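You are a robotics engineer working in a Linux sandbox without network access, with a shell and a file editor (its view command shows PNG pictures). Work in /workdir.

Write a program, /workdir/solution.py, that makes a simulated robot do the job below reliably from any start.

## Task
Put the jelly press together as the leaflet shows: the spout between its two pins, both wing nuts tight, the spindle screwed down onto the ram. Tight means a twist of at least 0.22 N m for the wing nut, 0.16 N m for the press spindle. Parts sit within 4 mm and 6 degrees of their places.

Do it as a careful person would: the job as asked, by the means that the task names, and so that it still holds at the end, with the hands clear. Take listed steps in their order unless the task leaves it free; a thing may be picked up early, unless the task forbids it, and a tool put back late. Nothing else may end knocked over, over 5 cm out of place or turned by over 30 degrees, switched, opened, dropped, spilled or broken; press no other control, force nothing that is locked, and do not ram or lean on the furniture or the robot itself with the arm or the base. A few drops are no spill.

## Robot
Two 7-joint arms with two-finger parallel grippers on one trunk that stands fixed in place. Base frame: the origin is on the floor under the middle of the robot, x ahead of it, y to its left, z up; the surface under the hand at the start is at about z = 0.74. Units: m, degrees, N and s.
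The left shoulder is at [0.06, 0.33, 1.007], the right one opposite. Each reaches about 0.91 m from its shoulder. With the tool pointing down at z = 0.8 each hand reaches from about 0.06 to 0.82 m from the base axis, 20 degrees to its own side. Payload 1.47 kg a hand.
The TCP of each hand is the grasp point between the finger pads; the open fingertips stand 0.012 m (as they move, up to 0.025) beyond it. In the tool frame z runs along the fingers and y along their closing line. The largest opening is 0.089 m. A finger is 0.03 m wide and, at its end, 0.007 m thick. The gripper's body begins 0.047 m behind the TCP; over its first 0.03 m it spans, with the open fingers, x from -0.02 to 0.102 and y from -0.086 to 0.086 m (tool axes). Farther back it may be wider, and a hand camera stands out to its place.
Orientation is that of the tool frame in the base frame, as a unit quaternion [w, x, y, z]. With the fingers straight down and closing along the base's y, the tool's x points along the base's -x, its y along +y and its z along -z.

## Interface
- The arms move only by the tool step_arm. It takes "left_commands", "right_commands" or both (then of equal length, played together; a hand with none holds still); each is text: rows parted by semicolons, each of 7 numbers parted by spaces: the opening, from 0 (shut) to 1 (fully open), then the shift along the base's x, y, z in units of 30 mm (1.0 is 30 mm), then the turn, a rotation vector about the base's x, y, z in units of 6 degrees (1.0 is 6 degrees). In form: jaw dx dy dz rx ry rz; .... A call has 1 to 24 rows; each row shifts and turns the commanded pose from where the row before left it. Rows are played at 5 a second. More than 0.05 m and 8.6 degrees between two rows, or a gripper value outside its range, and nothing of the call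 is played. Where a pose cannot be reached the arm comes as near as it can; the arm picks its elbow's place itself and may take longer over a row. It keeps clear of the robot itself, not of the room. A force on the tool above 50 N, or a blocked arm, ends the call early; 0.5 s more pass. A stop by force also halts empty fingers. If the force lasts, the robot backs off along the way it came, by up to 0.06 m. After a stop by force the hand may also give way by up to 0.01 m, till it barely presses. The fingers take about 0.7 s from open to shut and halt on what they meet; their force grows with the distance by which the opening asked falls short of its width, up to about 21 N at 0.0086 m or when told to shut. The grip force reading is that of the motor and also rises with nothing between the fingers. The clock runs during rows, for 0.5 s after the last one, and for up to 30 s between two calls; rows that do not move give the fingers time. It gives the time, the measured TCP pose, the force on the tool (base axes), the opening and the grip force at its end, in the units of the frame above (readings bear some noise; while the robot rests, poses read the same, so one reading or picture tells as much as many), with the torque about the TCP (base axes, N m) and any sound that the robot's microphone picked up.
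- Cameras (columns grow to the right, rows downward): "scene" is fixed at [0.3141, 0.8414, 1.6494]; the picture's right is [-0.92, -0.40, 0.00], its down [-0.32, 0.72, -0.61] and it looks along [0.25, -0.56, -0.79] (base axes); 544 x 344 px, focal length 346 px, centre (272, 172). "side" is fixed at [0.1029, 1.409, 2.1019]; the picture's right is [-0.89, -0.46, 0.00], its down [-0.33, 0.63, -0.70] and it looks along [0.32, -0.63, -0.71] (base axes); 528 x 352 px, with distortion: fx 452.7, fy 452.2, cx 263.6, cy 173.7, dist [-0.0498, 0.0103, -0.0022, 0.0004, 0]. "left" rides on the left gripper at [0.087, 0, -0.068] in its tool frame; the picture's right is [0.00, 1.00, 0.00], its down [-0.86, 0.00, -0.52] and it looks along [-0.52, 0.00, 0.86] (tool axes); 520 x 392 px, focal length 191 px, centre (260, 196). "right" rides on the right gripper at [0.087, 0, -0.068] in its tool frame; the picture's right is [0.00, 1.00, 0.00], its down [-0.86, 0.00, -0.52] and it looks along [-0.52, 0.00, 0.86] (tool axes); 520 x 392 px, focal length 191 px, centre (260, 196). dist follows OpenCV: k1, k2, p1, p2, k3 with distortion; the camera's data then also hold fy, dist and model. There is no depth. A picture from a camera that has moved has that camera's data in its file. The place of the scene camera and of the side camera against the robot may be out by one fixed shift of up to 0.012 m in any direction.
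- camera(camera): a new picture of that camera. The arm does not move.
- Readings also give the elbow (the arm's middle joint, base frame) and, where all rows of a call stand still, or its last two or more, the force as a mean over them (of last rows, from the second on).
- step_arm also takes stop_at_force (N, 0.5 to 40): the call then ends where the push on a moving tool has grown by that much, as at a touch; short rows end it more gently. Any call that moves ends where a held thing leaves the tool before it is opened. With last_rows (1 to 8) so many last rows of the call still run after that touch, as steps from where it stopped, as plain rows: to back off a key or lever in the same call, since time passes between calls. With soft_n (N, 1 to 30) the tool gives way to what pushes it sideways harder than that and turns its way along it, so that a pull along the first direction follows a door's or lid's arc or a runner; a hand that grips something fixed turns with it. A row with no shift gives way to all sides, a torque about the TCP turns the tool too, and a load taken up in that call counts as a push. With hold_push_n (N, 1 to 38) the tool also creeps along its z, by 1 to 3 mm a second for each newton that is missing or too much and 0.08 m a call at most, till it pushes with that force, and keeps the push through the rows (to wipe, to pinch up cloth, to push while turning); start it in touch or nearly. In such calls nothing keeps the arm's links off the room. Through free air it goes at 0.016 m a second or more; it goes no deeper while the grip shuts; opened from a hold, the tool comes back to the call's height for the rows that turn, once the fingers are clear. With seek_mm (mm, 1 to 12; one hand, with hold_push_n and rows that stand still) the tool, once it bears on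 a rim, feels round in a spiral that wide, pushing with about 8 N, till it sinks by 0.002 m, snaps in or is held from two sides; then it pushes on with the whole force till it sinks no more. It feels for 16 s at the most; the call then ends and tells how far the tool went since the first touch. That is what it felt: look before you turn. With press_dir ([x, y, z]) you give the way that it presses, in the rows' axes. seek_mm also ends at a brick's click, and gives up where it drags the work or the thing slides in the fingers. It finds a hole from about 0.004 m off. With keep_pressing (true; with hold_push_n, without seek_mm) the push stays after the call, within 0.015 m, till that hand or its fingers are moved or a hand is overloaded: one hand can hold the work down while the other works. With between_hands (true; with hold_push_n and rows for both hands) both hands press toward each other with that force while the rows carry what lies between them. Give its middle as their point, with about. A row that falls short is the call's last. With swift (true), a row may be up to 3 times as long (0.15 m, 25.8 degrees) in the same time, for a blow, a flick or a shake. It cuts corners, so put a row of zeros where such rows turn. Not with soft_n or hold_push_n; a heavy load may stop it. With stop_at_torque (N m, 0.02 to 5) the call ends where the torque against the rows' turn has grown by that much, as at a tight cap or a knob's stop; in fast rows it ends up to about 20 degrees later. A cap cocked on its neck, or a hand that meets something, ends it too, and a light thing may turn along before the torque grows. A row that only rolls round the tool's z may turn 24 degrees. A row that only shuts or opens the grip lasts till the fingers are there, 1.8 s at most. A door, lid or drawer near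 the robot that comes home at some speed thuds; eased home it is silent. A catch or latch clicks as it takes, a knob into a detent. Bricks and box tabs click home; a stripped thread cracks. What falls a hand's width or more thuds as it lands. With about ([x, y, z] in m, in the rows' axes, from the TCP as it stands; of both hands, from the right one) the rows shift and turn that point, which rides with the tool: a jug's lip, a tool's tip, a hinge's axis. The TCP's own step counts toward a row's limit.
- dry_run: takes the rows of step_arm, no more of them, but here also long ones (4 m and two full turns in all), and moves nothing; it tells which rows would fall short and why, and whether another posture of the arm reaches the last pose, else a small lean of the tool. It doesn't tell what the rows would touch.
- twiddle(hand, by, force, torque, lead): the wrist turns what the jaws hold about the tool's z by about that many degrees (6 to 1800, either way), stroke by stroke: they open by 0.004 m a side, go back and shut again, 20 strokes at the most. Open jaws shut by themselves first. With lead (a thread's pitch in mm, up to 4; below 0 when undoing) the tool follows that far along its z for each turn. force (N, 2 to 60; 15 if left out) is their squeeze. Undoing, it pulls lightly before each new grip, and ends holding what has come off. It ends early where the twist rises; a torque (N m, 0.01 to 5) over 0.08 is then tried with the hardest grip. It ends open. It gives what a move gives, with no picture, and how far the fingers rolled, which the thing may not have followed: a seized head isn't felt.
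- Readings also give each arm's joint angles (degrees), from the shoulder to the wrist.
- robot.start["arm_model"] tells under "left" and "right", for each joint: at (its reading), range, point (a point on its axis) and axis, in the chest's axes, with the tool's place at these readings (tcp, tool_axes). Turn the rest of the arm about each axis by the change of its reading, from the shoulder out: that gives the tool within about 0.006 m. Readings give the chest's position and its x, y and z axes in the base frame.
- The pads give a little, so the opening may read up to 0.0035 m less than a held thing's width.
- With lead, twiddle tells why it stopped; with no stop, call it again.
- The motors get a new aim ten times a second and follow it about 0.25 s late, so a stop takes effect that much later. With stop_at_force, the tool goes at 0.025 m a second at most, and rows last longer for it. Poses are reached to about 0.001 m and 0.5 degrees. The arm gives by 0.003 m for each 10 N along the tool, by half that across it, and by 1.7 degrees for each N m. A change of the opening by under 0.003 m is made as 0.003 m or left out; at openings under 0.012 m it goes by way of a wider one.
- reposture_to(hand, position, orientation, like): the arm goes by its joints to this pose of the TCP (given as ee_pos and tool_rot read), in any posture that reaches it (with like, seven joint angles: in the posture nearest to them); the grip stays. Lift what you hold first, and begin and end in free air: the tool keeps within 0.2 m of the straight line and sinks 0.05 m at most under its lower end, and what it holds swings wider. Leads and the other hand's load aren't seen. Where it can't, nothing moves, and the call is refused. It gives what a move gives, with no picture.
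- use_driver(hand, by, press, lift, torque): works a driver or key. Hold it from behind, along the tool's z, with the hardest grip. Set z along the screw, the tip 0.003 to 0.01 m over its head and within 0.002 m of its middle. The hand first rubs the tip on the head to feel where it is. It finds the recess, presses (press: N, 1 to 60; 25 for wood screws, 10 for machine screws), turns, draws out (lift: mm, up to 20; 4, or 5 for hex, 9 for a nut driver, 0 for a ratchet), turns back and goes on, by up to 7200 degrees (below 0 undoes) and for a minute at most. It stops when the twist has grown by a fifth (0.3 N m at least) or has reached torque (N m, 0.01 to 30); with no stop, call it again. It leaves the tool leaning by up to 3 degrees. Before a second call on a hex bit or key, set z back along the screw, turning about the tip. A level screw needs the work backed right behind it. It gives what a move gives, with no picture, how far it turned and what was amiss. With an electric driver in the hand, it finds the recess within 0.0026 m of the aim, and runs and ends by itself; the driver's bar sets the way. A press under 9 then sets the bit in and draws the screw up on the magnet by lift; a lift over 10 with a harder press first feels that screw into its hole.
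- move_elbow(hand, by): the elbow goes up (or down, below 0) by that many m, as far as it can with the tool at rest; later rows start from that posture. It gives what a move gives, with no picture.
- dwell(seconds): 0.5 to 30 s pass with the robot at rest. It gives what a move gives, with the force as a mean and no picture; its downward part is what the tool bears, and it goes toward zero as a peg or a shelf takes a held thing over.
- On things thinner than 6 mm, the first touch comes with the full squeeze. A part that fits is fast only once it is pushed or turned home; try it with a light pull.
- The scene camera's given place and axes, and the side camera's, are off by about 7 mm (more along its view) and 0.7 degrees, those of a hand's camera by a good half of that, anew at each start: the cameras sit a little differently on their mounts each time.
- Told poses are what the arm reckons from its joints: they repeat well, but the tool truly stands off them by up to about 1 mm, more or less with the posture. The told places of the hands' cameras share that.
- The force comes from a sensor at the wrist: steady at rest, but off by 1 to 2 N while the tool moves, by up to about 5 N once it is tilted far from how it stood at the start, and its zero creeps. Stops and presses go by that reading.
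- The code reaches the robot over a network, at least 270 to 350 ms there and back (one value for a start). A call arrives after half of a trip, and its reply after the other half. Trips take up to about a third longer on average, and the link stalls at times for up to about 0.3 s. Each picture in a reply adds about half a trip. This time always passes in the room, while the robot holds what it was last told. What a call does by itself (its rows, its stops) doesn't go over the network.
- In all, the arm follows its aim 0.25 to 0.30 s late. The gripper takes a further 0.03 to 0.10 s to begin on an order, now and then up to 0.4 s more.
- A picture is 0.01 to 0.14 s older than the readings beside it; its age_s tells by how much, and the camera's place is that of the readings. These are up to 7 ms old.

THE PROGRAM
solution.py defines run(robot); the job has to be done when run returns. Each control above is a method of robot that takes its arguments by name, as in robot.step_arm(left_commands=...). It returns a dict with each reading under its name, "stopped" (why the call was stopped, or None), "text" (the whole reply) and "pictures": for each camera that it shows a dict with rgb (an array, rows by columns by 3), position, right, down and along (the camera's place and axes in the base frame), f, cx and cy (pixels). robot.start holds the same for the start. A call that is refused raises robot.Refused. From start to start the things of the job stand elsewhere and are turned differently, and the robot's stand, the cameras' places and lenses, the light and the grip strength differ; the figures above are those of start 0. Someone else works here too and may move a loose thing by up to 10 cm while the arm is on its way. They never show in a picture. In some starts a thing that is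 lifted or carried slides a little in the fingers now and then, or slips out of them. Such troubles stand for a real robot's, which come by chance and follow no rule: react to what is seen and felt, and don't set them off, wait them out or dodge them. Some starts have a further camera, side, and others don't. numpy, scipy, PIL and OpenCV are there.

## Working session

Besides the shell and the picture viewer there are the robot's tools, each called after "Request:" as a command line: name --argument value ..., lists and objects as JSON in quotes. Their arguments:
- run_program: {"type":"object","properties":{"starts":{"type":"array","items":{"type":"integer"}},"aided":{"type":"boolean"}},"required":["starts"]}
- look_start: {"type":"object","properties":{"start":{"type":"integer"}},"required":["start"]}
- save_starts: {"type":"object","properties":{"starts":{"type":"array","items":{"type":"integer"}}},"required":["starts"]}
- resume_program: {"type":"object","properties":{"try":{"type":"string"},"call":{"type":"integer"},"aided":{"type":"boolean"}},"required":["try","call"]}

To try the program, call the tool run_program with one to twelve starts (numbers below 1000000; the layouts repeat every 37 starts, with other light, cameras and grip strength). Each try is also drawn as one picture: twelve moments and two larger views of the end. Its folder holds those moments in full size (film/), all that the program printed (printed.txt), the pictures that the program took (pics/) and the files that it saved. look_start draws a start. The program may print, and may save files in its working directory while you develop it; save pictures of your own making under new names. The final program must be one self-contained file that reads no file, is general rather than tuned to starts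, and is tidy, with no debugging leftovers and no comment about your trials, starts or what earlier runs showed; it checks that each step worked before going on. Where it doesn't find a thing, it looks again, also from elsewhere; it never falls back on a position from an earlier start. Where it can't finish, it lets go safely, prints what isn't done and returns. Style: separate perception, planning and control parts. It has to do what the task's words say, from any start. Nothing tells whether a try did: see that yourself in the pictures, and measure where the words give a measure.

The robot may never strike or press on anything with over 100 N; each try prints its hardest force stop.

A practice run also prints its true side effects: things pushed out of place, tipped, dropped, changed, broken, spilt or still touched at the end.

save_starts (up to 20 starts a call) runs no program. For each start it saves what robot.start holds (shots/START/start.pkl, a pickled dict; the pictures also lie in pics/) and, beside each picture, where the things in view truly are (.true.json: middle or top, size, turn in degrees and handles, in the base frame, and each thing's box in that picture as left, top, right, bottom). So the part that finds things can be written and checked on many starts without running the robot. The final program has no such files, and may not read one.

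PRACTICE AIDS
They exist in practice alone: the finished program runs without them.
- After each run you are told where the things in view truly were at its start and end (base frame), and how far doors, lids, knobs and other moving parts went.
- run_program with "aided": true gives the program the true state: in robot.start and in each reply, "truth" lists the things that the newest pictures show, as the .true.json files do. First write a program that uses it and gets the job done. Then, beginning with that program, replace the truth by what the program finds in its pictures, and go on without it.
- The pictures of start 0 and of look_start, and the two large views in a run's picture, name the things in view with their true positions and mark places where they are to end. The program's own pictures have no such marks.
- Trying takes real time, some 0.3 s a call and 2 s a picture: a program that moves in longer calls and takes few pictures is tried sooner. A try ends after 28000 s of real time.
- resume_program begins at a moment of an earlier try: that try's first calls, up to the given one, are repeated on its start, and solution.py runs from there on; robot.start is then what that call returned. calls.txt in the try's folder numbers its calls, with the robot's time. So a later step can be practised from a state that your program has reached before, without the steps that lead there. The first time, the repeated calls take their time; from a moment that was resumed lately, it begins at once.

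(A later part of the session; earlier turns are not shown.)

```bash
cd /workdir && cat src/g_grips.py
```

```text
# =============================================================================================
# Planning: grips, seats and transfers
# =============================================================================================

# Where a part can be pinched: a point between the pads, the closing line, the part's width there,
# how far below the point the fingers reach, and whether the pads meet only a small spot.
Pinch = namedtuple("Pinch", "point axis width depth price spot")
# The tool's pose in the part's frame once it holds it, and as the fingers begin to close.
Grip = namedtuple("Grip", "pose closing width price")
Take = namedtuple("Take", "hand thing grip opening")


def pinches(point, axis, width, depths, price=0.0, degrees=(0,), spot=False):
    """Pinches in some turns about the part's z, each dearer the less deep the fingers reach."""
    return [Pinch(carry(turn(Z * angle * DEG), MM * np.array(point)),
                  carry(turn(Z * angle * DEG), axis), width * MM, depth * MM, price + 0.2 * k, spot)
            for angle in degrees for k, depth in enumerate(depths)]


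LEANS = np.radians([0, 10, -10, 20, -20, 35, -35, 45, -45, 55, -55])
SIDES, ROUND_ABOUT = range(0, 360, 40), range(0, 180, 15)
PINCHES = {
    "pan": pinches((89.4, 0, 13), X, 6, [8.8], 0, range(40, 321, 20)),
    "ring": pinches((56, 0, 13), X, 24, [11, 3.5], 0, SIDES),
    "stave": [pinch for height, price in ((66, 0), (48, 0.1), (30, 0.4), (14, 0.5))
              for pinch in pinches((0, 0, height), Y, 11.8, [11, -3], price)
              + pinches((0, 0, height), X, 30.6, [5, 1, -2.7], price + 0.05)]
    + pinches((0, 0, 87), Y, 6, [8, 3], 0.2) + pinches((0, 0, 87), X, 27, [8, 3], 0.2),
    "hoop": pinches((62.2, 0, 12), X, 4.4, [10, 3.5], 0, SIDES),
    "ram": pinches((0, 0, 80), X, 31.2, [14, 6], 0, ROUND_ABOUT),
    "yoke": pinches((0, 0, 8), Y, 34.8, [7]),
    "washer": (pinches((0, 0, 2), X, 21.8, [4.5], 0, ROUND_ABOUT, spot=True)
               + pinches((0, 0, 2), X, 21.8, [1.3], 1.5, ROUND_ABOUT, spot=True)),
    "nut": (pinches((0, 0, 17), Y, 3.4, [4])
            + pinches((0, 0, 18.5), X, 44.6, [5.3, 3.8], 0.3, spot=True)
            + pinches((0, 0, 11), Z, 22.2, [5, 2], 0.2) + pinches((0, 0, 6), Z, 12.2, [-2.5], 0.6)
            + pinches((0, 0, 9), X, 45, [2], 0.8)),
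    "spindle": (pinches((0, 0, 67.3), Y, 52.5, [8], 0, (0, 60, 120))
                + pinches((0, 0, 67.3), X, 53, [12], 0.2, (0, 60, 120))
                + pinches((0, 0, 67.3), Z, 14.6, [-8], 0.2)),
}


def hides_foot(kind, tool):
    """Whether a part's top hides its foot from the camera of a tool, given in the part's frame."""
    eye, (radius, _, height) = origin(tool @ CAMERA_ON_TOOL), SHAPES[kind].high
    return norm(eye[:2]) * height < 1.6 * radius * eye[2]


def grips(kind, pose):
    """The grips on a part in a pose, from above or leaning about the closing line.

    Where that line slopes, the tool either slopes with it or stays level; then the pads turn the
    part into line, unless they meet only a spot of it.
    """
    found, back = [], inverse(pose)
    for pinch in PINCHES[kind]:
        point, axis = carry(pose, pinch.point), pose[:3, :3] @ pinch.axis
        slope = np.arcsin(np.clip(axis[2], -1, 1))
        if abs(slope) > 55 * DEG:
            continue
        down = unit(axis[2] * axis - Z)
        aside = np.cross(axis, down)
        for lean, flip in itertools.product(LEANS[:-2] if pinch.spot else LEANS, (1, -1)):
            along, rise = np.cos(lean) * down + np.sin(lean) * aside, 0.015 * abs(np.sin(lean))
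            offset = rise
            if pinch.spot:
                offset = 0.015 * np.cos(lean) - 1.2 * pinch.depth * np.tan(45 * DEG - abs(lean))
            tip = point + (pinch.depth - rise) * down + np.sign(lean) * offset * aside
            tool = shift(*tip - finger_length(pinch.width) * along)
            tool[:3, :3] = np.c_[np.cross(flip * axis, along), flip * axis, along]
            price = (pinch.price + 3 * pinch.spot * max(abs(lean) - 15 * DEG, 0)
                     + 0.5 * (kind == "spindle" and hides_foot(kind, back @ tool)))
            if abs(slope) < 27 * DEG:
                found.append(Grip(back @ tool, back @ tool, pinch.width, price))
            if 4 * DEG < abs(slope) < (20 if pinch.spot else 55) * DEG:
                level = back @ turned_about(point, aside * slope) @ tool
                held = level if pinch.spot else back @ tool
                found.append(Grip(held, level, pinch.width, price + abs(slope)))
    return found


def tipping(kind, tool):
    """The poses, in its own frame, through which a part in a tool is tipped to be carried.

    The pan hangs with its far side down; held level, its weight would pry the fingers apart.
    """
    near = unit(origin(tool) * (1, 1, 0))
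    far = near * (SHAPES[kind].corners @ near).min()
    angles = np.arange(0, 36 if kind == "pan" else 1, 5) * DEG
    return [turned_about(far, np.cross(near, Z) * angle) for angle in angles]


# How a part goes in: on what it sits, and where; its height over its seat when it may first
# touch, and when it is let go; how far it is turned so that its thread takes.
Fitting = namedtuple("Fitting", "base spots entry release twist", defaults=(0, 0))
FITTINGS = {
    "stand": Fitting("stand", [np.eye(4)], 0),
    "pan": Fitting("stand", [place(0, 0, PLATE, -90 * DEG)], 11 * MM),
    "ring": Fitting("pan", [shift(z=4 * MM)], 8 * MM),
    "stave": Fitting("ring", [turn(Z * NINTH * k) @ place(SOCKET, 0, 4 * MM, 90 * DEG)
                              for k in range(9)], 14 * MM),
    "hoop": Fitting("ring", [shift(z=81.5 * MM)], 18 * MM, 11.5 * MM),
    "ram": Fitting("ring", [shift(z=18 * MM)], 81.3 * MM),
    "yoke": Fitting("stand", [shift(z=POST_TOP)], 30 * MM),
    "washer": Fitting("stand", [shift(x, 0, POST_TOP + 16 * MM) for x in (POST, -POST)],
                      14 * MM, 4 * MM),
    "nut": Fitting("washer", [shift(z=11 * MM)], 3 * MM, twist=45 * DEG),
    "spindle": Fitting("yoke", [shift(z=19 * MM)], 3 * MM, twist=45 * DEG),
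}

# How a threaded part is driven home: its pitch and its travel; the height on it at which the
# fingertips work and their opening as they drive and as they go back; the angle of a stroke, and
# how much of it is play; the twist, in N m, that it is given.
Thread = namedtuple("Thread", "pitch travel height drive back stroke play twist")
THREADS = {
    "nut": Thread(1.25 * MM, 7.4 * MM, 8 * MM, 23 * MM, 55 * MM, 190 * DEG, 10 * DEG, 0.38),
    "spindle": Thread(5 * MM, 24.5 * MM, 58 * MM, 0, 60 * MM, 240 * DEG, 0, 0.3),
}


class Seat(namedtuple("Seat", "base local entry release twist", defaults=(0, 0, 0))):
    """A place for a part, in the frame of the thing that takes it, or on the table."""

    @property
    def pose(self):
        return self.base.pose @ self.local if self.base else self.local

    def turned(self, motion):
        return self._replace(local=self.local @ motion)


def seats_for(world, kind):
    """All places for the parts of a kind."""
    base, spots, *fitting = FITTINGS[kind]
    return [Seat(thing, spot, *fitting) for thing in world.every(base) for spot in spots]


def seat_under(world, thing):
    """The seat in which a part sits, or on whose thread it runs; or None."""
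    symmetry = KINDS[thing.kind].symmetry
    for seat in seats_for(world, thing.kind):
        off = inverse(seat.pose) @ thing.pose
        if seat.twist:
            off[2, 3] -= np.clip(off[2, 3], -THREADS[thing.kind].travel - 2 * MM, 0)
        turned = 0 if seat.twist or not symmetry else wrap(yaw_of(off), 2 * np.pi / symmetry)
        if norm(origin(off)) < 3.5 * MM and max(tilt_of(off), abs(turned)) < 5.5 * DEG:
            return seat
    return None


def driving_pose(chain, point, yaw):
    """The tool's pose with its fingertips round a point, leaning no more than the reach asks."""
    outward = np.cross(-Z, unit((point - chain.shoulder) * (1, 1, 0)))
    for lean in np.arange(0, 25) * DEG:
        tool = tool_pose(point + 0.008 * Z, yaw, outward * lean) @ shift(z=-0.017)
        if chain.stretch(tool) < LONGEST_ARM - 2 * MM:
            return tool
    return None


def cheapest(options, extra):
    """Go through (least cost, option) pairs by their full cost, finding extra costs as needed."""
    waiting = []
    for count, (least, option) in enumerate(sorted(options, key=lambda pair: pair[0])):
        while waiting and waiting[0][0] <= least:
            yield heapq.heappop(waiting)[2]
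        cost = least + extra(*option)
        if cost < np.inf:
            heapq.heappush(waiting, (cost, count, option))
    yield from (option for *_, option in sorted(waiting))


def crowding(gap):
    return np.inf if gap < 0.6 * MM else max(0.0, 1 - gap / (6 * MM)) ** 2


def column_gap(room, tool, opening, height=0.06):
    """The clearance of a hand that comes straight down to a pose."""
    gap = lowest(tool, opening) - TABLE + 5.3 * MM
    if gap < 5.3 * MM:
        return 0
    for lift in np.arange(0, height + MM, 0.015):
        gap = min(gap, room.gap(gripper(opening), raised(tool, lift), 6 * MM))
        if gap < 0:
            break
    return gap


def approach(room, thing, grip):
    """The opening with which to come down on a thing, and the cost of how close that is."""
    tool, options = thing.pose @ grip.closing, []
    if gripper(grip.width + 3 * MM).gap(carry(inverse(grip.pose), thing.shape.cloud), MM) < 0:
        return 0, np.inf
    for margin in (11 * MM, 7 * MM, 4 * MM, 2.5 * MM):
        opening = max(grip.width + 2 * margin, 0.013)
        cost = crowding(column_gap(room, tool, opening)) + 2 * crowding(margin - MM)
        cost += 9 * (column_gap(Room(thing.cloud), raised(tool, MM), opening, 0.02) < 0.6 * MM)
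        options.append((cost, -opening))
        if cost == 0:
            break
    cost, opening = min(options)
    sight = np.linspace(origin(raised(tool, 0.03) @ CAMERA_ON_TOOL), thing.middle, 30)[:-4]
    hidden = room.tree.query(sight, distance_upper_bound=6 * MM)[0].min() < np.inf
    return -opening, cost + 0.3 * hidden if cost < 9 else np.inf


def parting(width):
    """The opening with which a part is let go."""
    return max(width + 7 * MM, 0.013)


def put_efforts(chain, grip, goals, seat, most_lean):
    """How awkward it is to bring a gripped part to each of some poses, fitted like a seat."""
    efforts = chain.effort(shift(z=seat.entry + 5 * MM) @ goals @ grip.pose)
    if seat.twist:
        efforts = np.maximum(efforts, chain.effort(goals @ turn(-Z * seat.twist) @ grip.pose))
    return np.where(lean_of(goals @ grip.pose) < most_lean, efforts, np.inf)


def put_crowding(room, grip, seat):
    tool = raised(seat.pose, seat.release) @ grip.pose
    return crowding(column_gap(room, tool, parting(grip.width)))


def tipping_cost(room, chain, kind, pose, grip):
    tools = [pose @ tip @ grip.pose for tip in tipping(kind, grip.pose)[1:]]
    return max((chain.effort(tool) - lean_of(tool)
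                + crowding(room.gap(gripper(grip.width), tool) / 3) for tool in tools), default=0)


class Planner:
    """Chooses the hand, the grip and the place for each move of a part."""

    def __init__(self, world, chains):
        self.world, self.chains, self.failed = world, chains, []

    def distrust(self, tool, width):
        """The cost of a grip's likeness to those that have just failed."""
        likeness = [int(width == other_width) + int(apart(tool, other)[1] < 25 * DEG)
                    for other, other_width in self.failed]
        return 0.25 * sum(likeness) if likeness.count(2) < 3 else np.inf

    def room(self, *without, balls=()):
        clouds = [thing.cloud for thing in self.world.besides(*without)]
        return Room(np.vstack([np.zeros((0, 3))] + clouds), balls)

    def next_seat(self, kind):
        """The next place for a part of a kind, in each of the turns that it may have there.

        Places at the end of the arms' reach come first, then those that are close to a post.
        """
        def urgency(seat):
            tool = tool_pose(origin(seat.pose) + 0.1 * Z, 0)
            stretch = min(chain.stretch(tool) for chain in self.chains.values())
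            return max(stretch, LONGEST_ARM), abs(carry(inverse(stand.pose), origin(seat.pose))[0])

        (stand,), taken = self.world.every("stand"), self.world.fitted(kind)
        seat = max((seat for seat in seats_for(self.world, kind) if all(
            norm((origin(seat.pose) - origin(other.pose))[:2]) > 0.015 for other in taken)),
            key=urgency)
        turns = 24 if seat.twist else KINDS[kind].symmetry or 12
        return [seat.turned(turn(Z * 2 * np.pi * k / turns)) for k in range(turns)]

    def transfers(self, things, seats, most_lean, prices=0):
        """Takes, each with a seat, by which a thing gets to one of the seats; the best first."""
        if not seats:
            return
        rooms = {thing: self.room(thing) for thing in things}
        goals, options = np.array([seat.pose for seat in seats]), []
        for thing in things:
            ways = prices + 0.3 * norm(goals[:, :3, 3] - origin(thing.pose))
            for grip, (hand, chain) in itertools.product(grips(thing.kind, thing.pose),
                                                         self.chains.items()):
                tool = thing.pose @ grip.closing
                pick = chain.effort(tool) + grip.price + self.distrust(tool, grip.width)
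                if pick < np.inf:
                    costs = pick + ways + put_efforts(chain, grip, goals, seats[0], most_lean)
                    options += [(costs[i], (hand, thing, grip, seats[i]))
                                for i in np.argsort(costs)[:6] if costs[i] < np.inf]
        approaches = {}

        def extra(hand, thing, grip, seat):
            room, ends = rooms[thing], (thing.pose, raised(seat.pose, seat.entry))
            if id(grip) not in approaches:
                approaches[id(grip)] = approach(room, thing, grip)
            if approaches[id(grip)][1] == np.inf:
                return np.inf
            return approaches[id(grip)][1] + put_crowding(room, grip, seat) + sum(
                tipping_cost(room, self.chains[hand], thing.kind, end, grip) for end in ends)

        for hand, thing, grip, seat in cheapest(options, extra):
            yield Take(hand, thing, grip, approaches[id(grip)][0]), seat

    def direct(self, things, most_lean):
        """Transfers of one of some parts straight to its seat."""
        kind = things[0].kind
        things = [thing for thing in things if kind == "spindle" or tilt_of(thing.pose) < 30 * DEG]
        return self.transfers(things, self.next_seat(kind), most_lean)

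    def relays(self, thing, most_lean, chain, shunned):
        """Transfers of a part to a place on the table from which an arm can take it to its seat.

        Squat parts may be set down tilted, as they right themselves.
        """
        room, rest, finals = self.room(thing), rests_of(thing)[0], self.next_seat(thing.kind)
        goals, onward = np.array([seat.pose for seat in finals]), []
        for grip in grips(thing.kind, rest):
            efforts = put_efforts(chain, grip, goals, finals[0], most_lean)
            costs = (efforts[i] + put_crowding(room, grip, finals[i])
                     for i in np.argsort(efforts)[:6] if efforts[i] < np.inf)
            onward.append((grip, chain, next((cost for cost in costs if cost < np.inf), np.inf)))
        places, prices = self.waiting_places(thing, rest, onward, shunned)
        steps = {"nut": 3, "ram": 2, "washer": 4}.get(thing.kind, 0) * lying(thing)
        tilts, drop = 12 * DEG * np.arange(-steps, steps + 1), 4 * MM * (thing.kind in SMALL)
        rests = [resting(thing.shape, X * tilt) @ rest for tilt in tilts]
        seats = [Seat(None, pose @ rest, drop, drop) for pose in places for rest in rests]
        return self.transfers([thing], seats, np.pi, (prices[:, None] + abs(tilts)).ravel())

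    def detours(self, thing):
        """Transfers of a lying part to a place where it lies free and can be stood up."""
        seats, prices = [], []
        for rest in rests_of(thing)[1:]:
            onward = [(grip, chain, lean_of(grip.pose)) for grip in grips(thing.kind, rest)
                      if lean_of(grip.pose) < 70 * DEG for chain in self.chains.values()]
            places, more = self.waiting_places(thing, rest, onward)
            seats += [Seat(None, pose @ rest, 8 * MM, 8 * MM) for pose in places]
            prices += list(more)
        return self.transfers([thing], seats, np.pi, np.array(prices))

    def waiting_places(self, thing, rest, onward, shunned=()):
        """Free places at which a part at rest can be taken by a grip that goes on, with costs."""
        places, prices = self.free_places(thing, rest)
        best, alone = np.full(len(places), np.inf), Thing(thing.kind, raised(rest, TABLE))
        for grip, chain, cost in onward:
            if cost < np.inf and approach(Room([]), alone, grip)[1] < np.inf:
                best = np.minimum(best, chain.effort(places @ rest @ grip.pose) + grip.price + cost)
        for pose in shunned:
            best[norm(places[:, :2, 3] - origin(pose)[:2]) < 0.1] = np.inf
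        return places[best < np.inf], (prices + best)[best < np.inf]

    def free_places(self, thing, rest):
        """Poses on the table with room for a part, and the cost of how crowded each is."""
        outline = self.world.outline
        cells = grid(outline.min(0), outline.max(0), 0.025).reshape(-1, 3)
        extent = norm(carry(rest, thing.shape.corners)[:, :2]).max()
        points = np.vstack([other.cloud for other in self.world.besides(thing)])
        gaps = cKDTree(points[:, :2]).query(cells[:, :2])[0] - extent
        edge = depth_inside(outline, cells) - extent
        reach = np.max([norm(cells - chain.shoulder) for chain in self.chains.values()], 0)
        prices = 8 * np.maximum(0.07 - gaps, 0) + 8 * np.maximum(0.07 - edge, 0)
        usable = np.flatnonzero((gaps > 0.015) & (edge > 0.02) & (reach < 1.15))
        angles = np.arange(0, 360, 20) * DEG
        places = [place(*cells[i], angle) for i in usable for angle in angles]
        return np.reshape(places, (-1, 4, 4)), np.repeat(prices[usable], len(angles))
```

```bash
cd /workdir && cat src/h_arm.py src/i_hands.py
```

```text
# =============================================================================================
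# Control: one arm's motions and touches
# =============================================================================================


class Trouble(Exception):
    """The job can't go on; the text says why."""


class Setback(Trouble):
    """A step did not work out; the things that it names need a fresh look."""

    def __init__(self, text, *things):
        super().__init__(text)
        self.things = things


def read_pose(reply, hand):
    w, *axis = unit(reply[hand + "_tool_rot"])
    angle = wrap(2 * np.arctan2(norm(axis), w))
    return shift(*reply[hand + "_ee_pos"]) @ turn(unit(axis) * angle)


def step_between(start, end):
    return np.r_[origin(end) - origin(start), turn_vector(end @ inverse(start))]


STILL = np.zeros(6)


class Arm:
    """One arm with its gripper and camera."""

    def __init__(self, robot, hand):
        self.robot, self.hand = robot, hand
        chest = shift(*robot.start["chest position"])
        chest[:3, :3] = np.array(robot.start["chest axes"]).T
        self.chain = Chain(robot.start["arm_model"][hand], chest)
        self.lens, self.held, self.load, self.source = Lens(), None, None, None
        self.bias = np.zeros(3)
        self.read(robot.start)
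        self.jaw = self.opening

    def read(self, reply):
        self.reply = reply
        self.stand_at(shift(*self.bias) @ read_pose(reply, self.hand))
        self.joints = np.radians(reply[self.hand + "_joint angles"])
        self.opening = reply[self.hand + "_grip_width"]
        self.force = np.array(reply[self.hand + "_contact_force"])
        self.torque = np.array(reply[self.hand + "_ft_torque"])

    def stand_at(self, tool):
        self.tool = tool
        if self.held:
            self.held.pose = tool @ self.load.pose

    def hold(self, thing):
        """Take it that a thing, or nothing, now rides with the tool."""
        self.held = thing
        self.load = thing and Load(thing.shape, inverse(self.tool) @ thing.pose)

    def rows(self, steps, **options):
        """Play steps, each a shift and a rotation vector; tell why they were stopped, if so."""
        text = "; ".join(" ".join(f"{value:.4f}" for value in (
            np.clip(self.jaw / WIDEST, 0, 1), *step[:3] / 0.03, *step[3:] / (6 * DEG)))
            for step in np.reshape(steps, (-1, 6)))
        try:
            self.read(self.robot.step_arm(**{self.hand + "_commands": text}, **options))
        except self.robot.Refused as refusal:
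            raise Setback(f"a move of the {self.hand} arm was refused: {refusal}") from None
        stopped, thing = self.reply["stopped"], self.held
        if thing and (self.opening < 0.8 * MM or "left the tool" in str(stopped)):
            self.hold(None)
            raise Setback(f"the {thing.kind} slipped out of the fingers", thing)
        return stopped

    def travel(self, poses, **options):
        """Go through poses in free air."""
        while poses:
            chunk, poses = [self.tool] + poses[:22], poses[22:]
            steps = [step_between(a, b) for a, b in zip(chunk, chunk[1:])]
            stopped = self.rows(steps + [STILL] * (not poses), **options)
            distance, angle = apart(self.tool, chunk[-1])
            if stopped or distance > 0.008 or angle > 3 * DEG:
                raise Setback(f"the {self.hand} arm did not arrive ({stopped or 'fell short'})")

    def nudge(self, step, pace=0.02, **options):
        """Shift and turn by a step, in rows no longer than the pace, and come to rest."""
        step = np.r_[step, STILL][:6]
        count = int(np.clip(np.ceil(max(norm(step[:3]) / pace, norm(step[3:]) / (4 * DEG))), 1, 22))
        return self.rows([step / count] * count + [STILL] * 2, **options)

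    def move(self, goal, pace=0.02, **options):
        return self.nudge(step_between(self.tool, goal), pace, **options)

    def roll(self, angle, pace=22 * DEG, **options):
        """Turn about the tool's own axis; above 0 is the way in which a screw goes in."""
        count = int(np.clip(np.ceil(abs(angle) / pace), 1, 21))
        return self.rows([np.r_[0, 0, 0, self.tool[:3, 2] * angle / count]] * count + [STILL] * 3,
                         **options)

    def reposture(self, joints):
        """Go by the joints to another posture with the same pose of the tool."""
        try:
            self.read(self.robot.reposture_to(
                hand=self.hand, position=self.reply[self.hand + "_ee_pos"],
                orientation=self.reply[self.hand + "_tool_rot"], like=np.degrees(joints).tolist()))
        except self.robot.Refused:
            self.read(self.robot.move_elbow(hand=self.hand, by=0.2))

    def set_jaw(self, opening):
        self.jaw = opening
        self.rows([STILL] * 3)

    def look(self):
        """A picture; from here on the tool's pose is reckoned as its camera tells it."""
        picture = self.robot.camera(camera=self.hand)["pictures"][self.hand]
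        view = View(picture, self.lens, self.opening)
        self.bias = self.bias + origin(view.tool) - origin(self.tool)
        self.stand_at(view.tool)
        return view


# =============================================================================================
# Control: looking, taking and putting
# =============================================================================================


# Offsets to try when a part doesn't go in, in units of its clearance.
FEELERS = [np.zeros(2)] + [radius * heading(angle * DEG)[:2] for radius, angles in (
    (1, (90, 270, 0, 180)), (1.5, (45, 135, 225, 315)), (2, (0, 180, 90, 270)),
    (2.5, (30, 150, 210, 330)), (3, (0, 180, 90, 270, 60, 120, 240, 300))) for angle in angles]


class Hands:
    """Both arms, at work among the things of a world."""

    def __init__(self, robot):
        self.world = World()
        self.arms = {hand: Arm(robot, hand) for hand in HANDS}
        self.chains = {hand: arm.chain for hand, arm in self.arms.items()}
        self.planner = Planner(self.world, self.chains)
        self.parked = set()

    def room(self, arm, *without):
        return self.planner.room(arm.held, *without, balls=arm.chain.balls(arm.joints)[:7])

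    def route(self, arm, goal):
        return find_route(arm.chain, arm.joints, arm.tool, goal, self.room(arm),
                          max(arm.opening, arm.jaw), arm.load)

    def go(self, arm, goal, stay_above=False):
        route = self.route(arm, goal)
        if route is None:
            raise Setback(f"the {arm.hand} hand finds no clear way")
        arm.travel(route.across)
        if not stay_above:
            arm.travel(route.down, stop_at_force=10)

    def relax(self, arm):
        """Undo the roll that the upper arm has gathered, with the hand high and empty."""
        if abs(arm.joints[2]) > 35 * DEG and not arm.held:
            self.go(arm, arm.chain.pulled_in(raised(arm.tool, max(SURVEY_HEIGHT - arm.tool[2, 3], 0))))
            joints = arm.chain.elbow_up(arm.tool)
            if joints is not None:
                arm.reposture(joints)
                note("relaxed", arm.hand, np.degrees(arm.joints).round())

    def park(self, arm):
        if arm.hand not in self.parked:
            self.relax(arm)
            self.go(arm, parking(arm.chain))
            self.relax(arm)
            self.parked.add(arm.hand)

    def use(self, hand):
        """One arm, with the other out of its way."""
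        for other in self.arms.values():
            if other.hand != hand:
                self.park(other)
        self.parked.discard(hand)
        return self.arms[hand]

    def tour(self, stops):
        """Pictures from some hands and poses, in a handy order."""
        def detour(stop):
            hand, tool = stop
            return 9 * (hand in self.parked) + np.dot(apart(self.arms[hand].tool, tool), (1, 0.2))

        views, stops = [], list(stops)
        while stops:
            hand, tool = stops.pop(np.argmin([detour(stop) for stop in stops]))
            arm = self.use(hand)
            self.relax(arm)
            arm.jaw = arm.jaw if arm.held else WIDEST
            route = self.route(arm, tool)
            if route:
                arm.travel(route.across + route.down)
                views.append(arm.look())
        return views

    def look_round(self, point, height, count, hands=HANDS):
        chains = {hand: self.chains[hand] for hand in hands}
        return self.tour(views_round(chains, self.planner.room(), point, height, count))

    def survey(self, views):
        """Pictures that, with the given ones, show all of the table that is within reach."""
        for count in (6, 9):
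            outline = self.world.outline = table_outline(views)
            if outline is None:
                raise Trouble("the table is not in sight")
            cells = grid(outline.min(0), outline.max(0), 0.04)
            near = np.min([norm(cells - chain.shoulder) for chain in self.chains.values()], 0) < 0.97
            cells = cells[near & (depth_inside(outline, cells) > 0)]
            views = views + self.tour(next_views(self.chains, views, cells, outline, count, 0.012))
        self.world.outline = table_outline(views)
        return views

    def look(self, arm):
        """A picture, against which the pose of a held part is checked."""
        view = arm.look()
        if arm.held:
            self.world.check_in_hand(arm.held, view)
            arm.hold(arm.held)
        return view

    def choose(self, transfers):
        """The first of some transfers for which the arm finds its way; or None."""
        for arm in self.arms.values():
            self.relax(arm)
        barred = set()
        untried = (pair for pair in transfers if (pair[0].hand, id(pair[0].grip)) not in barred)
        for take, seat in itertools.islice(untried, 12):
            arm, tool = self.arms[take.hand], take.thing.pose @ take.grip.closing
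            load = Load(take.thing.shape, inverse(take.grip.pose))
            room = self.room(arm, take.thing)
            there = find_route(arm.chain, arm.joints, arm.tool, tool, room, take.opening)
            carrying = tipping(take.thing.kind, take.grip.pose)[-1] @ take.grip.pose
            start = tool @ inverse(take.grip.pose) @ carrying
            goal = raised(seat.pose, seat.entry + 4 * MM) @ carrying
            if not there:
                barred.add((take.hand, id(take.grip)))
            elif find_route(arm.chain, there.joints, start, goal, room, take.grip.width, load):
                return take, seat
            note("no route for", take.hand, take.thing.kind, "there" if not there else "on", origin(tool), yaw_and_lean(tool)[0] / DEG, lean_of(tool) / DEG)
        return None

    def take(self, take):
        """Pick a thing up and lift it clear of what it rested on."""
        arm, thing, grip = self.use(take.hand), take.thing, take.grip
        note("TAKE", take.hand, thing.kind, thing.middle, "tilt", round(tilt_of(thing.pose) / DEG), "lean", round(lean_of(thing.pose @ grip.closing) / DEG), "width", grip.width, "opening", take.opening)
        arm.jaw = take.opening
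        above = thing.cloud[:, 2].max() + 0.012 - lowest(thing.pose @ grip.closing, take.opening)
        spread = FLAT if lying(thing) else freedom(thing)
        for stay_above, leniency in ((True, 0.6), (False, 0.35)):
            goal = arm.chain.pulled_in(raised(thing.pose @ grip.closing, above))
            self.go(arm, goal, stay_above)
            if not self.world.confirm(thing, self.look(arm), spread, leniency):
                raise Setback(f"the {thing.kind} is not where it was", thing)
        arm.source = thing.pose
        arm.move(arm.chain.pulled_in(raised(thing.pose @ grip.closing, above - 0.004)))
        if self.close_on(arm, thing, grip) and self.lift(arm, thing):
            self.look(arm)
            return arm
        arm.set_jaw(take.opening)
        arm.move(arm.chain.pulled_in(raised(arm.tool, above)), 0.008)
        raise Setback(f"the {thing.kind} was not gripped well", thing)

    def close_on(self, arm, thing, grip):
        """Lower the fingers round a thing and shut them; tell whether they hold it as planned.

        On low parts the fingertips go down till they touch, and at first shut only a little.
        """
        goal, is_pan = thing.pose @ grip.closing, thing.kind == "pan"
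        clearance = lowest(goal, grip.width) - thing.cloud[:, 2].min()
        arm.move(goal, 0.005, stop_at_force=4)
        short = origin(arm.tool) - origin(goal)
        if norm(short[:2]) > 2.5 * MM or short[2] > (9 if is_pan else 2.5) * MM:
            return False
        if is_pan or (thing.kind in SMALL and -MM < clearance < 3.5 * MM):
            arm.set_jaw(min(arm.jaw, grip.width + 7 * MM))
            if not arm.nudge(-Z * 4 * MM, MM, stop_at_force=2):
                note("NO TOUCH")
            goal = raised(goal, (arm.tool[2, 3] - goal[2, 3]) * is_pan)
            arm.set_jaw(max(grip.width - 7 * MM, 0))
            if arm.opening < grip.width - 5 * MM:
                return False
        arm.set_jaw(0)
        centring = carry(inverse(arm.tool), origin(goal))[1]
        thing.pose = goal @ shift(y=-centring) @ inverse(grip.pose)
        return max(0.55 * grip.width - 3 * MM, 0.8 * MM) < arm.opening < grip.width + 3.5 * MM

    def lift(self, arm, thing):
        """Lift a gripped thing a little; tell whether it came freely."""
        start, grip = arm.tool, inverse(thing.pose) @ arm.tool
        arm.hold(thing)
        arm.travel([thing.pose @ tip @ grip for tip in tipping(thing.kind, grip)[1:]])
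        if not arm.move(arm.chain.pulled_in(raised(arm.tool, 0.03)), 0.005, stop_at_force=8):
            return True
        arm.move(start, 0.005, stop_at_force=20)
        arm.hold(None)
        return False

    def aim(self, arm, seat, height):
        """The tool's pose at which its load stands at a height over a seat."""
        return raised(seat.pose, height) @ inverse(arm.load.pose)

    def sight(self, arm, seat):
        """Fit the load and the seat's base to one picture; the yoke hides too much of its base."""
        view, kind = self.look(arm), arm.held.kind
        if seat.base and kind == "washer":
            self.world.sight_studs([view], 3.5 * MM)
        elif seat.base and kind != "yoke":
            spread = ROUND if seat.base.kind == "stand" else FLAT
            if not self.world.confirm(seat.base, view, spread + UPWARD):
                raise Setback(f"the {seat.base.kind} is not where it was", seat.base)
        note("   off", carry(inverse(seat.pose), origin(arm.held.pose)) / MM, turn_vector(inverse(seat.pose) @ arm.held.pose) / DEG)

    def hover(self, arm, seat):
        """Bring the load to just over the place where it may first touch its seat."""
        *levelling, seat = map(seat.turned, tipping(arm.held.kind, inverse(arm.load.pose)))
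        self.go(arm, self.aim(arm, seat, seat.entry + 8 * MM), stay_above=True)
        self.sight(arm, seat)
        for height in (20 * MM, 4 * MM):
            for _ in range(3):
                goal = self.aim(arm, seat, seat.entry + height)
                rise = max(arm.tool[2, 3] - goal[2, 3], 0)
                arm.move(arm.chain.pulled_in(raised(goal, rise)))
                if not arm.move(arm.chain.pulled_in(goal), 0.005, stop_at_force=4):
                    break
                arm.nudge(Z * 15 * MM)
                self.sight(arm, seat)
            else:
                raise Setback(f"something is in the way of the {arm.held.kind}", seat.base)
            self.sight(arm, seat)
        arm.move(self.aim(arm, seat, seat.entry + 4 * MM), stop_at_force=4)
        arm.travel([self.aim(arm, step, seat.entry + 4 * MM) for step in reversed(levelling)])

    def put(self, arm, seat):
        """Bring the load onto a seat and let it go."""
        self.hover(arm, seat)
        if not (self.start_thread if seat.twist else self.feel_in)(arm, seat):
            clear = raised(arm.tool, seat.entry + 0.02)
            arm.move(arm.chain.pulled_in(clear), 0.005, stop_at_force=15)
            self.look(arm)
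            raise Setback(f"the {arm.held.kind} does not go in", seat.base)
        if seat.base and arm.held.kind == "hoop":
            self.tip_down(arm, seat)
        self.let_go(arm)

    def tip_down(self, arm, seat):
        """Tip the hoop till its far side rests, with its near side well over the shoulders."""
        middle = origin(arm.held.pose)
        across = (middle - carry(arm.tool, 0.02 * Z)) * (1, 1, 0)
        angle = (middle[2] - seat.pose[2, 3]) / (2 * norm(across))
        tip = turned_about(middle - across, np.cross(Z, unit(across)) * angle)
        arm.move(shift(*unit(across) * MM) @ tip @ self.aim(arm, seat, middle[2] - seat.pose[2, 3]))

    def feel_in(self, arm, seat):
        """Lower the load, feeling for the way in with light touches; tell whether it went in."""
        def height():
            return arm.held.pose[2, 3] - seat.pose[2, 3] - seat.release

        over = self.aim(arm, seat, seat.entry + 3 * MM)
        beyond = 0 if seat.base and seat.release else seat.release + 4 * MM
        for offset in FEELERS:
            if any(offset):
                arm.nudge(Z * 2.5 * MM)
                arm.move(raised(over, arm.tool[2, 3] - over[2, 3]) @ shift(*offset * 0.7 * MM))
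            arm.nudge(-Z * (height() + beyond), 0.0015, stop_at_force=4)
            note("LEFT", height() / MM)
            if seat.entry == seat.release or height() < (seat.entry - seat.release) / 2:
                return True
        return False

    def start_thread(self, arm, seat):
        """Set the load on its thread and turn it; tell whether it then stands a light pull."""
        down = (-Z).tolist()
        for again in (False, True, True):
            if again:
                self.hover(arm, seat)
            arm.nudge(-Z * 14 * MM, 0.001, stop_at_force=3)
            note("LEFT", (arm.held.pose[2, 3] - seat.pose[2, 3]) / MM)
            if arm.held.pose[2, 3] > seat.pose[2, 3]:
                arm.rows([STILL] * 3, hold_push_n=6, seek_mm=4, press_dir=down)
            arm.nudge(np.r_[0, 0, 0, -Z * seat.twist], hold_push_n=4, press_dir=down,
                      about=(origin(arm.held.pose) - origin(arm.tool)).tolist())
            height = arm.tool[2, 3]
            arm.nudge(Z * 6 * MM, 0.001, stop_at_force=7)
            if arm.tool[2, 3] < height + 1.5 * MM:
                return True
        return False

    def tighten(self, thing, seat):
        """Turn a threaded part, stroke by stroke, till it is home and takes its twist."""
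        thread, tight = THREADS[thing.kind], False

        def stance(chain, wrist):
            point = carry(thing.pose, thread.height * Z)
            return driving_pose(chain, point, azimuth(point - chain.shoulder) + np.pi + wrist)

        def left():
            return thing.pose[2, 3] - seat.pose[2, 3] + thread.travel

        arm = self.use(min(HANDS, key=lambda hand: norm(thing.middle - self.chains[hand].shoulder)))
        wrist = yaw_of(thing.pose) - azimuth(thing.middle - arm.chain.shoulder)
        period = 2 * np.pi / KINDS[thing.kind].symmetry
        wrist = thread.stroke / 2 - (thread.stroke / 2 - wrist + 25 * DEG) % period + 25 * DEG
        if stance(arm.chain, wrist) is None:
            raise Trouble(f"the {thing.kind} is out of reach")
        self.relax(arm)
        arm.jaw = thread.back
        self.go(arm, raised(stance(arm.chain, wrist), 0.022))
        while left() > -2 * thread.pitch:
            if arm.move(stance(arm.chain, wrist), 0.005, stop_at_force=8):
                break
            arm.set_jaw(thread.drive)
            tight = self.stroke(arm, -thread.stroke / 2, thread.twist)
            turned = wrist - arm.chain.wrist_angle(arm.tool) - thread.play
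            thing.pose = thing.pose @ place(0, 0, -thread.pitch * turned / (2 * np.pi), -turned)
            arm.set_jaw(thread.back)
            if tight or turned < 30 * DEG:
                break
            wrist = thread.stroke / 2
            arm.roll(-thread.stroke)
        arm.move(arm.chain.pulled_in(raised(arm.tool, 0.035)), 0.008)
        note("TIGHT", thing.kind, tight, left() / MM)
        if not tight or left() > 0.3 * thread.travel:
            raise Setback(f"the {thing.kind} is not tight", thing)

    def stroke(self, arm, end, twist):
        """Roll on to a wrist angle, slowly once it gets stiff; tell whether the twist is held."""
        def left():
            return arm.chain.wrist_angle(arm.tool) - end

        if not arm.roll(left(), 12 * DEG, stop_at_torque=0.12) and arm.torque[2] < twist:
            return False
        for _ in range(int(left() / (4 * DEG)) + 1):
            arm.roll(4 * DEG, 2 * DEG)
            note("twist", arm.torque[2], arm.opening / MM, arm.chain.wrist_angle(arm.tool) / DEG)
            if all(arm.torque[2] > twist and not arm.rows([STILL]) for _ in range(3)):
                return True
        return False

    def put_back(self, arm):
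        """Put a load back where it came from, or else down on what is under it."""
        if not arm.held and arm.jaw < arm.opening - 3 * MM:
            arm.set_jaw(arm.opening + 9 * MM)
        with contextlib.suppress(Setback):
            if arm.held:
                self.put(arm, Seat(None, arm.source, 25 * MM))
        with contextlib.suppress(Setback):
            if arm.held:
                depth = lowest(arm.tool, arm.opening, arm.load) - TABLE + 4 * MM
                arm.nudge(-Z * depth, 0.005, stop_at_force=4)
                self.let_go(arm)

    def let_go(self, arm):
        thing = arm.held
        arm.hold(None)
        arm.set_jaw(max(arm.opening + 9 * MM, 0.013))
        above = thing.cloud[:, 2].max() + 0.01 - lowest(arm.tool, arm.opening)
        arm.move(arm.chain.pulled_in(raised(arm.tool, max(above, 0.01))), 0.008)
```

```bash
cd /workdir && cat src/b_parts.py src/e_world.py
```

```text
# Part models. Each has its origin in the middle of its foot, and z up as it is assembled.

POST = 112 * MM           # from the stand's middle to each post, along its x
PLATE = 32 * MM           # height of the stand's plate
POST_TOP = 160 * MM       # height of the shoulders that bear the yoke
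STUD_TOP = 190 * MM
SOCKET = 56 * MM          # from the ring's middle to each socket's middle
NINTH = 40 * DEG
PINS = [(side * x, y) for x, y in ((24.2, -95.4), (62.5, 74)) for side in (1, -1)]    # in mm


def bored(inner, outer, low, high, at=(0, 0), sides=12):
    return wall(polygon(inner, sides) + at, polygon(outer, sides) + at, low, high)


def stand_solids():
    ear = [(x, y * side) for x, y in ((90, 24), (122, 24), (132, 20), (136, 10))
           for side in (1, -1)]
    half = [prism(ear, 20, 32), lathe((7.5, 32), (7.5, 160), at=(112, 0), sides=16),
            lathe((4, 160), (4, 185), (3, 190), at=(112, 0), sides=12)]
    pins = [lathe((3, 32), (3, 38.5), (1.2, 43), at=at, sides=10) for at in PINS]
    return [lathe((104, 20), (104, 32), sides=40)] + pins + repeated(half, 2)


def pan_solids():
    def arc(radius):
        gap = np.arcsin(15.7 / radius)
        return radius * np.array([heading(a)[:2] for a in np.linspace(gap, 2 * np.pi - gap, 35)])

    spout = [np.vstack([box((86.6, 92), ys, (4, 19.6)), box((122,), ys, (4, 8))])
             for ys in ((15.7, 18.8), (-15.7, -18.8))]
    floor = [prism(arc(92.1), 0, 4), box((80, 122), (-18.8, 18.8), (0, 4))]
    boss = np.vstack([prism(polygon(43.3, 9), 4, 9), prism(polygon(40.3, 9), 12, 12)])
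    return wall(arc(88), arc(92.1), 4, 19.4)[1:] + spout + floor + [boss]


def ring_solids():
    slope = np.tan(NINTH / 2)

    def band(inner, outer, height):
        return prism([(r, r * slope * side) for r in (inner, outer) for side in (1, -1)], 0, height)

    webs = [prism([(r, side * y) for r in (49.8, 62.2) for y in (15.75, r * slope)], 4, 18)
            for side in (1, -1)]
    return repeated([band(44, 49.8, 18), band(49.8, 62.2, 4), band(62.2, 68, 18)] + webs, 9)


def stave_solids():
    return [box((-15.3, 15.3), (-5.9, 5.9), (0, 77.3)),
            np.vstack([box((-13.5, 13.5), (-3, 3), (77.3, 93)),
                       box((-11.8, 11.8), (-1.3, 1.3), (95.4,))])]


def yoke_solids():
    def edge(*xs):
        return [(x, np.interp(x, (20, 128), (17.4, 10.7))) for x in xs]

    def across(*xs):
        return prism([(x, y * side) for x, y in edge(*xs) for side in (1, -1)], 0, 16)

    half = [across(8, 20, 106), across(118, 127.5), box((-8, 8), (8, 17.4), (0, 16))]
    half += [prism([(x, y * side) for x, w in edge(106, 118) for y in (6, w)], 0, 16)
             for side in (1, -1)]
    return repeated(half + bored(4.9, 8.6, 0, 16, (112, 0)), 2) + bored(6, 13.3, 0, 22, sides=16)


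def nut_solids():
    rings = ((3.7, 0), (3.7, 12.2), (9, 0), (7.2, 12.2))
    hub = [MM * np.array([(*polygon(r, 12)[j], z) for r, z in rings for j in (i - 1, i)])
           for i in range(12)]
    wing = [(r, y, z) for r, z in ((6.4, 2.2), (20.6, 9.2), (22.5, 20.8), (14.2, 22.2), (6, 11))
            for y in (-1.7, 1.7)]
    return hub + repeated([MM * np.array(wing)], 2)


def spindle_solids():
    lobe = [(0, 0), (18.3, -10.6), (25.9, -3.1), (25.9, 3.1), (18.3, 10.6)]
    return [lathe((5.8, 0), (5.8, 60), sides=12)] + repeated([prism(lobe, 60, 74.6)], 6)


def rack_solids():
    xs = (-70, -57, -43, -7, 7, 43, 57, 70)
    ys = (-75, -62.6, -29.4, -16.6, 16.6, 29.4, 62.6, 75)
    bars = [box(xs[i:i + 2], (-75, 75), (0, 22)) for i in (0, 2, 4, 6)]
    webs = [box(xs[i:i + 2], ys[j:j + 2], (0, 22)) for i in (1, 3, 5) for j in (0, 2, 4, 6)]
    return bars + webs + [box((-69, 69), (-74, 74), (0, 8))]


def board_solids():
    block = [box((70, 88.5), (-25, 25), (8, 35)), box((101.5, 120), (-25, 25), (8, 35)),
             box((88.5, 101.5), (6.5, 25), (8, 35)), box((88.5, 101.5), (-25, -6.5), (8, 35)),
             box((88.5, 101.5), (-6.5, 6.5), (8, 11))]
    return block + [box((-125, 125), (-35.8, 35.8), (0, 8)), box((-4.7, 59.7), (-3.7, 3.7), (8, 16))]


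SHAPES = {
    "stand": Shape(stand_solids()),
    "pan": Shape(pan_solids()),
    "ring": Shape(ring_solids(), 3 * MM),
    "stave": Shape(stave_solids(), 2.5 * MM),
    "hoop": Shape(wall(polygon(60, 9), polygon(64.3, 9), 0, 15.8), 3 * MM),
    "ram": Shape([lathe((47.5, 0), (47.5, 15.2), sides=32), lathe((15.6, 15.2), (15.6, 95.8))]),
    "yoke": Shape(yoke_solids(), 3 * MM),
    "washer": Shape(bored(4, 10.9, 0, 3.6, sides=16), 1.5 * MM),
    "nut": Shape(nut_solids(), 1.5 * MM),
    "spindle": Shape(spindle_solids(), 2.5 * MM),
    "rack": Shape(rack_solids()),
    "board": Shape(board_solids()),
}

# The gripper, in the tool frame.

WIDEST = 0.089
DOWN = np.diag([-1.0, 1.0, -1.0, 1.0])


def finger_length(opening):
    """How far the fingertips stand beyond the TCP."""
    return np.sqrt(0.055 ** 2 - (opening / 2 - 0.009) ** 2) - 0.0299


@lru_cache(maxsize=None)
def gripper_shape(millimetres):
    def link(half_width, corners):
        return np.roll(prism(corners, -half_width, half_width), 1, axis=1)

    pad, tip = millimetres / 2, finger_length(millimetres * MM) / MM
    sine, cosine = (pad - 9) / 55, (tip + 29.9) / 55
    knuckle = np.array([(0, 8), (44, 26.5), (50, 25), (57, 9), (55, -6), (0, -8)])
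    root = np.array([(4, -38), (13, -38), (19, -43), (33, -60), (30, -68), (4, -66)])
    finger = [box((-15, 15), (pad, pad + 7), (tip - 8, tip)),
              box((-15, 15), (pad, pad + 12.5), (tip - 46, tip - 7)), link(14, root + (pad, tip)),
              link(14, [(pad + 3, tip - 46), (12, -76), (40, -85), (pad + 30, tip - 68)]),
              link(10, knuckle @ [(sine, cosine), (cosine, -sine)] + (35, -92))]
    body = [np.vstack([box((-22, 27), (-52, 52), (-46,)), box((-26, 32), (-54, 54), (-66,))]),
            np.vstack([box((-26, 32), (-54, 54), (-66,)), box((-38, 38), (-54, 54), (-150,))]),
            lathe((41, -250), (41, -150), sides=12), box((-59, -30), (-17, 17), (-124, -79)),
            box((72, 110), (-16, 16), (-101, -63)),
            np.vstack([box((30, 40), (-9, 9), (-135, -105)), box((80,), (-9, 9), (-100, -75))])]
    return Shape(finger + [s * (1, -1, 1) for s in finger] + body)


def gripper(opening):
    return gripper_shape(round(opening / MM))


def open_fingertips():
    """The ends of the open fingers, as closely as they show in a picture."""
    pad, tip = WIDEST / 2 / MM + 0.3, finger_length(WIDEST) / MM
    finger = np.vstack([box((-14.7, 14.7), (pad, pad + thickness), (tip - back,))
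                        for back, thickness in ((1.3, 7), (40, 9.2))])
    return Shape([finger, finger * (1, -1, 1)], 2 * MM)


def tool_pose(point, yaw, lean=np.zeros(3)):
    """A tool that points down with its camera facing yaw, then leans by a rotation vector."""
    return shift(*point) @ turn(lean) @ turn(Z * yaw) @ DOWN


def yaw_and_lean(tool):
    axis = np.cross(-Z, tool[:3, 2])
    lean = unit(axis) * np.arctan2(norm(axis), -tool[2, 2])
    return azimuth(-(turn(-lean) @ tool)[:3, 0]), lean


def lean_of(tools):
    return np.arccos(np.clip(-tools[..., 2, 2], -1, 1))


# =============================================================================================
# Perception: what is believed about the room
# =============================================================================================

LARGE = ("stand", "yoke", "ring", "rack", "board", "hoop", "pan")
SMALL = ("washer", "nut")
HOMES = {"washer": (0.026, 0, 0.016), "nut": (-0.09, 0, 0.01)}      # in the frame of the board


class World:
    """The table and the things on it."""

    def __init__(self):
        self.things, self.outline = [], None

    def every(self, kind):
        return [thing for thing in self.things if thing.kind == kind]

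    def loose(self, kind):
        return [thing for thing in self.every(kind) if not thing.fitted]

    def fitted(self, kind):
        return [thing for thing in self.every(kind) if thing.fitted]

    def besides(self, *things):
        return [thing for thing in self.things if thing not in things]

    def missing(self, kind):
        return KINDS[kind].count - len(self.every(kind))

    def known(self, kind):
        """The things that are surely no part of a kind."""
        return [thing for thing in self.things if thing.kind != "clutter"
                or (kind in SMALL and thing.shape.high[2] > TABLE + 0.05)]

    def homes(self, kind):
        """Where the board keeps the parts of a kind."""
        return [carry(board.pose, HOMES[kind]) for board in self.every("board") if kind in HOMES]

    def chart(self, views, lenses):
        """Find the table and the things in a first survey, and calibrate the lenses on them."""
        region = grown(self.outline, 0.02)
        for lens in lenses:
            aim_lens([view for view in views if view.lens is lens])
        self.find(LARGE, views, region, leniency=0.7)
        fit(self.things, [FLAT] * len(self.things), views, (), (4, 3, 3, 2, 2, 1.4), lenses)
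        self.things = [thing for thing in self.things
                       if polish(thing, views, self.things) > KINDS[thing.kind].least]
        for kinds in (LARGE, ("stave", "ram", "spindle")):
            self.find(kinds, views, region)
            fit(self.things, [freedom(thing) for thing in self.things], views, (),
                (2, 2, 1.4, 1.4, 1, 1), lenses)
        self.things += find_clutter(views, self.things, self.outline)
        for board in self.every("board"):
            self.find(("washer",), views, grown(board.cloud[:, :2], 0.01))

    def find(self, kinds, views, region, hints=(), leniency=1.0):
        """Search a region for the missing things of some kinds, for as long as more are found."""
        for kind in kinds:
            while self.missing(kind):
                poses = [hint.pose for hint in hints if hint.kind == kind]
                found = search(kind, views, self.known(kind), region, self.missing(kind), poses,
                               kind not in LARGE or bool(poses))
                note("found", kind, [(round(v, 2), t.middle.round(3), round(tilt_of(t.pose) / DEG)) for t, v in found[:self.missing(kind) + 1]])
                found = [thing for thing, value in found if value > leniency * KINDS[kind].least]
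                if not found:
                    break
                self.things += found[:self.missing(kind)]

    def take_stock(self, views, region, kinds, doubted=()):
        """From new pictures, forget what has left a region and look there for what is missing."""
        kinds = [kind for kind in KINDS if kind in kinds or kind not in SMALL]
        gone = [thing for thing in doubted if not thing.fitted]
        self.things = self.besides(*gone)
        if len(gone) < len(doubted):
            self.refit_press(views)
        for thing in list(self.things):
            if not thing.fitted and depth_inside(region, thing.middle) > 0 and (
                    thing.shape.radius < 0.1 if thing.kind == "clutter"
                    else thing.kind in kinds and not self.still_there(thing, views)):
                note("gone", thing.kind, thing.middle)
                self.things.remove(thing)
                gone.append(thing)
        self.find(kinds, views, region, gone)
        self.things += find_clutter(views, self.things, self.outline, region)

    def still_there(self, thing, views):
        """Refit a loose thing to new pictures; deny it only if they show its place without it."""
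        views, others = best_views(views, thing.middle, 6), self.besides(thing)
        trial = thing.moved(thing.pose)
        value = polish(trial, views, others)
        note("   recheck", thing.kind, round(merit(thing, views, others), 2), round(value, 2), (trial.middle - thing.middle) / MM)
        if value < 0.8 * KINDS[thing.kind].least:
            return not self.in_sight(thing, views)
        if value > merit(thing, views, others) + 0.03:
            thing.pose = trial.pose
        return True

    def refit_press(self, views):
        """Refit the stand, with all that is fitted on it, to new pictures."""
        (stand,) = self.every("stand")
        views, others = best_views(views, stand.middle, 6), self.besides(stand)
        starts = [stand.moved(shift(*step) @ stand.pose) for step in [0 * Z, *circle(0.012, 6)]]
        trial, value = best_fit(starts, views, others, FLAT)
        note("   press", round(merit(stand, views, others), 2), round(value, 2), (trial.middle - stand.middle) / MM)
        if value > merit(stand, views, others) + 0.04:
            self.move_press(trial.pose @ inverse(stand.pose))

    def face_stand(self, stand, views):
        """Turn the stand the way round that its pins show; tell whether they show it clearly."""
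        self.refit_press(views)
        ways = [stand.moved(stand.pose @ turn(Z * angle)) for angle in (0, np.pi)]
        marks = [pin_marks(way, views, self.besides(stand)) for way in ways]
        note("PINS", np.array(marks))
        stand.pose = ways[np.argmax(marks)].pose
        return np.ptp(marks) > 0.15

    def move_press(self, motion):
        for thing in self.things:
            if thing.fitted or thing.kind == "stand":
                thing.pose = motion @ thing.pose

    def in_sight(self, thing, views):
        """Whether the pictures would show enough of a thing to tell that it is there."""
        return exposure(thing, views, self.things) > 0.55

    def refit(self, thing, view, spread, starts):
        """The best fit to one picture that is found from some poses, and its merit."""
        others, fits = self.besides(thing), []
        widest = np.clip(3 * MM * view.focal / norm(view.eye - thing.middle), 2.5, 6)
        for start in starts:
            trial, value = thing.moved(start), -1
            for _ in range(4):
                rival = trial.moved(trial.pose)
                fit([rival], [spread], [view], others, [*np.geomspace(widest, 1, 6), 1])
                gain = merit(rival, [view], others) - value
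                if gain < 0.02:
                    break
                trial, value = rival, value + gain
            fits.append((trial.pose, value))
        return max(fits, key=lambda pair: pair[1])

    def confirm(self, thing, view, spread=FLAT + UPWARD, leniency=0.6):
        """Refit a thing to a new picture, if that bears it out; far only on clear evidence."""
        others = self.besides(thing)
        steady = thing.moved(thing.pose)
        fit([steady], [spread * 0.025], [view], others, (1.4, 1.4, 1, 1))
        pose, value = steady.pose, merit(steady, [view], others)
        far, more = self.refit(thing, view, spread, [thing.pose])
        note("confirm", thing.kind, round(value, 2), (steady.middle - thing.middle) / MM, round(more, 2), (thing.moved(far).middle - thing.middle) / MM, turn_vector(far @ inverse(thing.pose)) / DEG)
        if more > value + 0.04:
            pose, value = far, more
        if value < leniency * KINDS[thing.kind].least:
            return not self.in_sight(thing, [view])
        thing.pose = pose
        return True

    def studs(self):
        (stand,) = self.every("stand")
        return carry(stand.pose, [X * POST, -X * POST]) * (1, 1, 0) + (TABLE + STUD_TOP) * Z

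    def sight_studs(self, views, reach):
        """Refit the press by the tops of its studs, as far as close pictures show them."""
        pairs = []
        for top in self.studs():
            spots = [find_disc(view, top, 3 * MM, reach) for view in views
                     if norm(view.eye - top) < 0.2
                     and view.shows(top + circle(3.5 * MM), self.things).all()]
            if spots:
                note("stud", *[((spot - top) / MM)[:2].round(1) for spot in spots])
                pairs.append((top, np.median(spots, 0)))
        if pairs:
            believed, seen = (place(*tops.mean(0), azimuth(tops[0] - tops[-1]))
                              for tops in np.swapaxes(pairs, 0, 1))
            self.move_press(seen @ inverse(believed))

    def check_in_hand(self, thing, view):
        """Refit a held thing; far only if the picture clearly shows that it has slid."""
        others, play = self.besides(thing), play_in_hand(thing, view.tool)

        def support(trial):
            return edge_support(trial, [view], others)[0]

        sags = np.arange(-3 if thing.kind == "spindle" else -1, 3.1, 0.5) if norm(play[3:, 1]) > 0.5 * DEG else [0]
        trials = [thing.moved(raised(twisted(thing.pose, sag * play[:, 1], thing.middle), -drop))
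                  for drop in np.arange(-2, 15, 1.5) * MM for sag in sags]
        steady, trials = thing.moved(thing.pose), sorted(trials, key=support)[-3:]
        fit([steady], [play * 0.3], [view], others, (2, 1.4, 1, 1))
        for trial in trials:
            fit([trial], [play], [view], others, (4, 2.8, 2, 1.4, 1, 1))
        slid = max(trials, key=support)
        best = slid if support(slid) > support(steady) + 0.04 else steady
        note("inhand", thing.kind, round(support(steady), 2), round(support(slid), 2), ((best.middle - thing.middle) @ view.tool[:3, :3] / MM).round(1), (turn_vector(best.pose @ inverse(thing.pose)) @ view.tool[:3, :3] / DEG).round(1), "MOVED" * int(apart(best.pose, thing.pose)[0] > 1.5 * MM))
        thing.pose = best.pose
```

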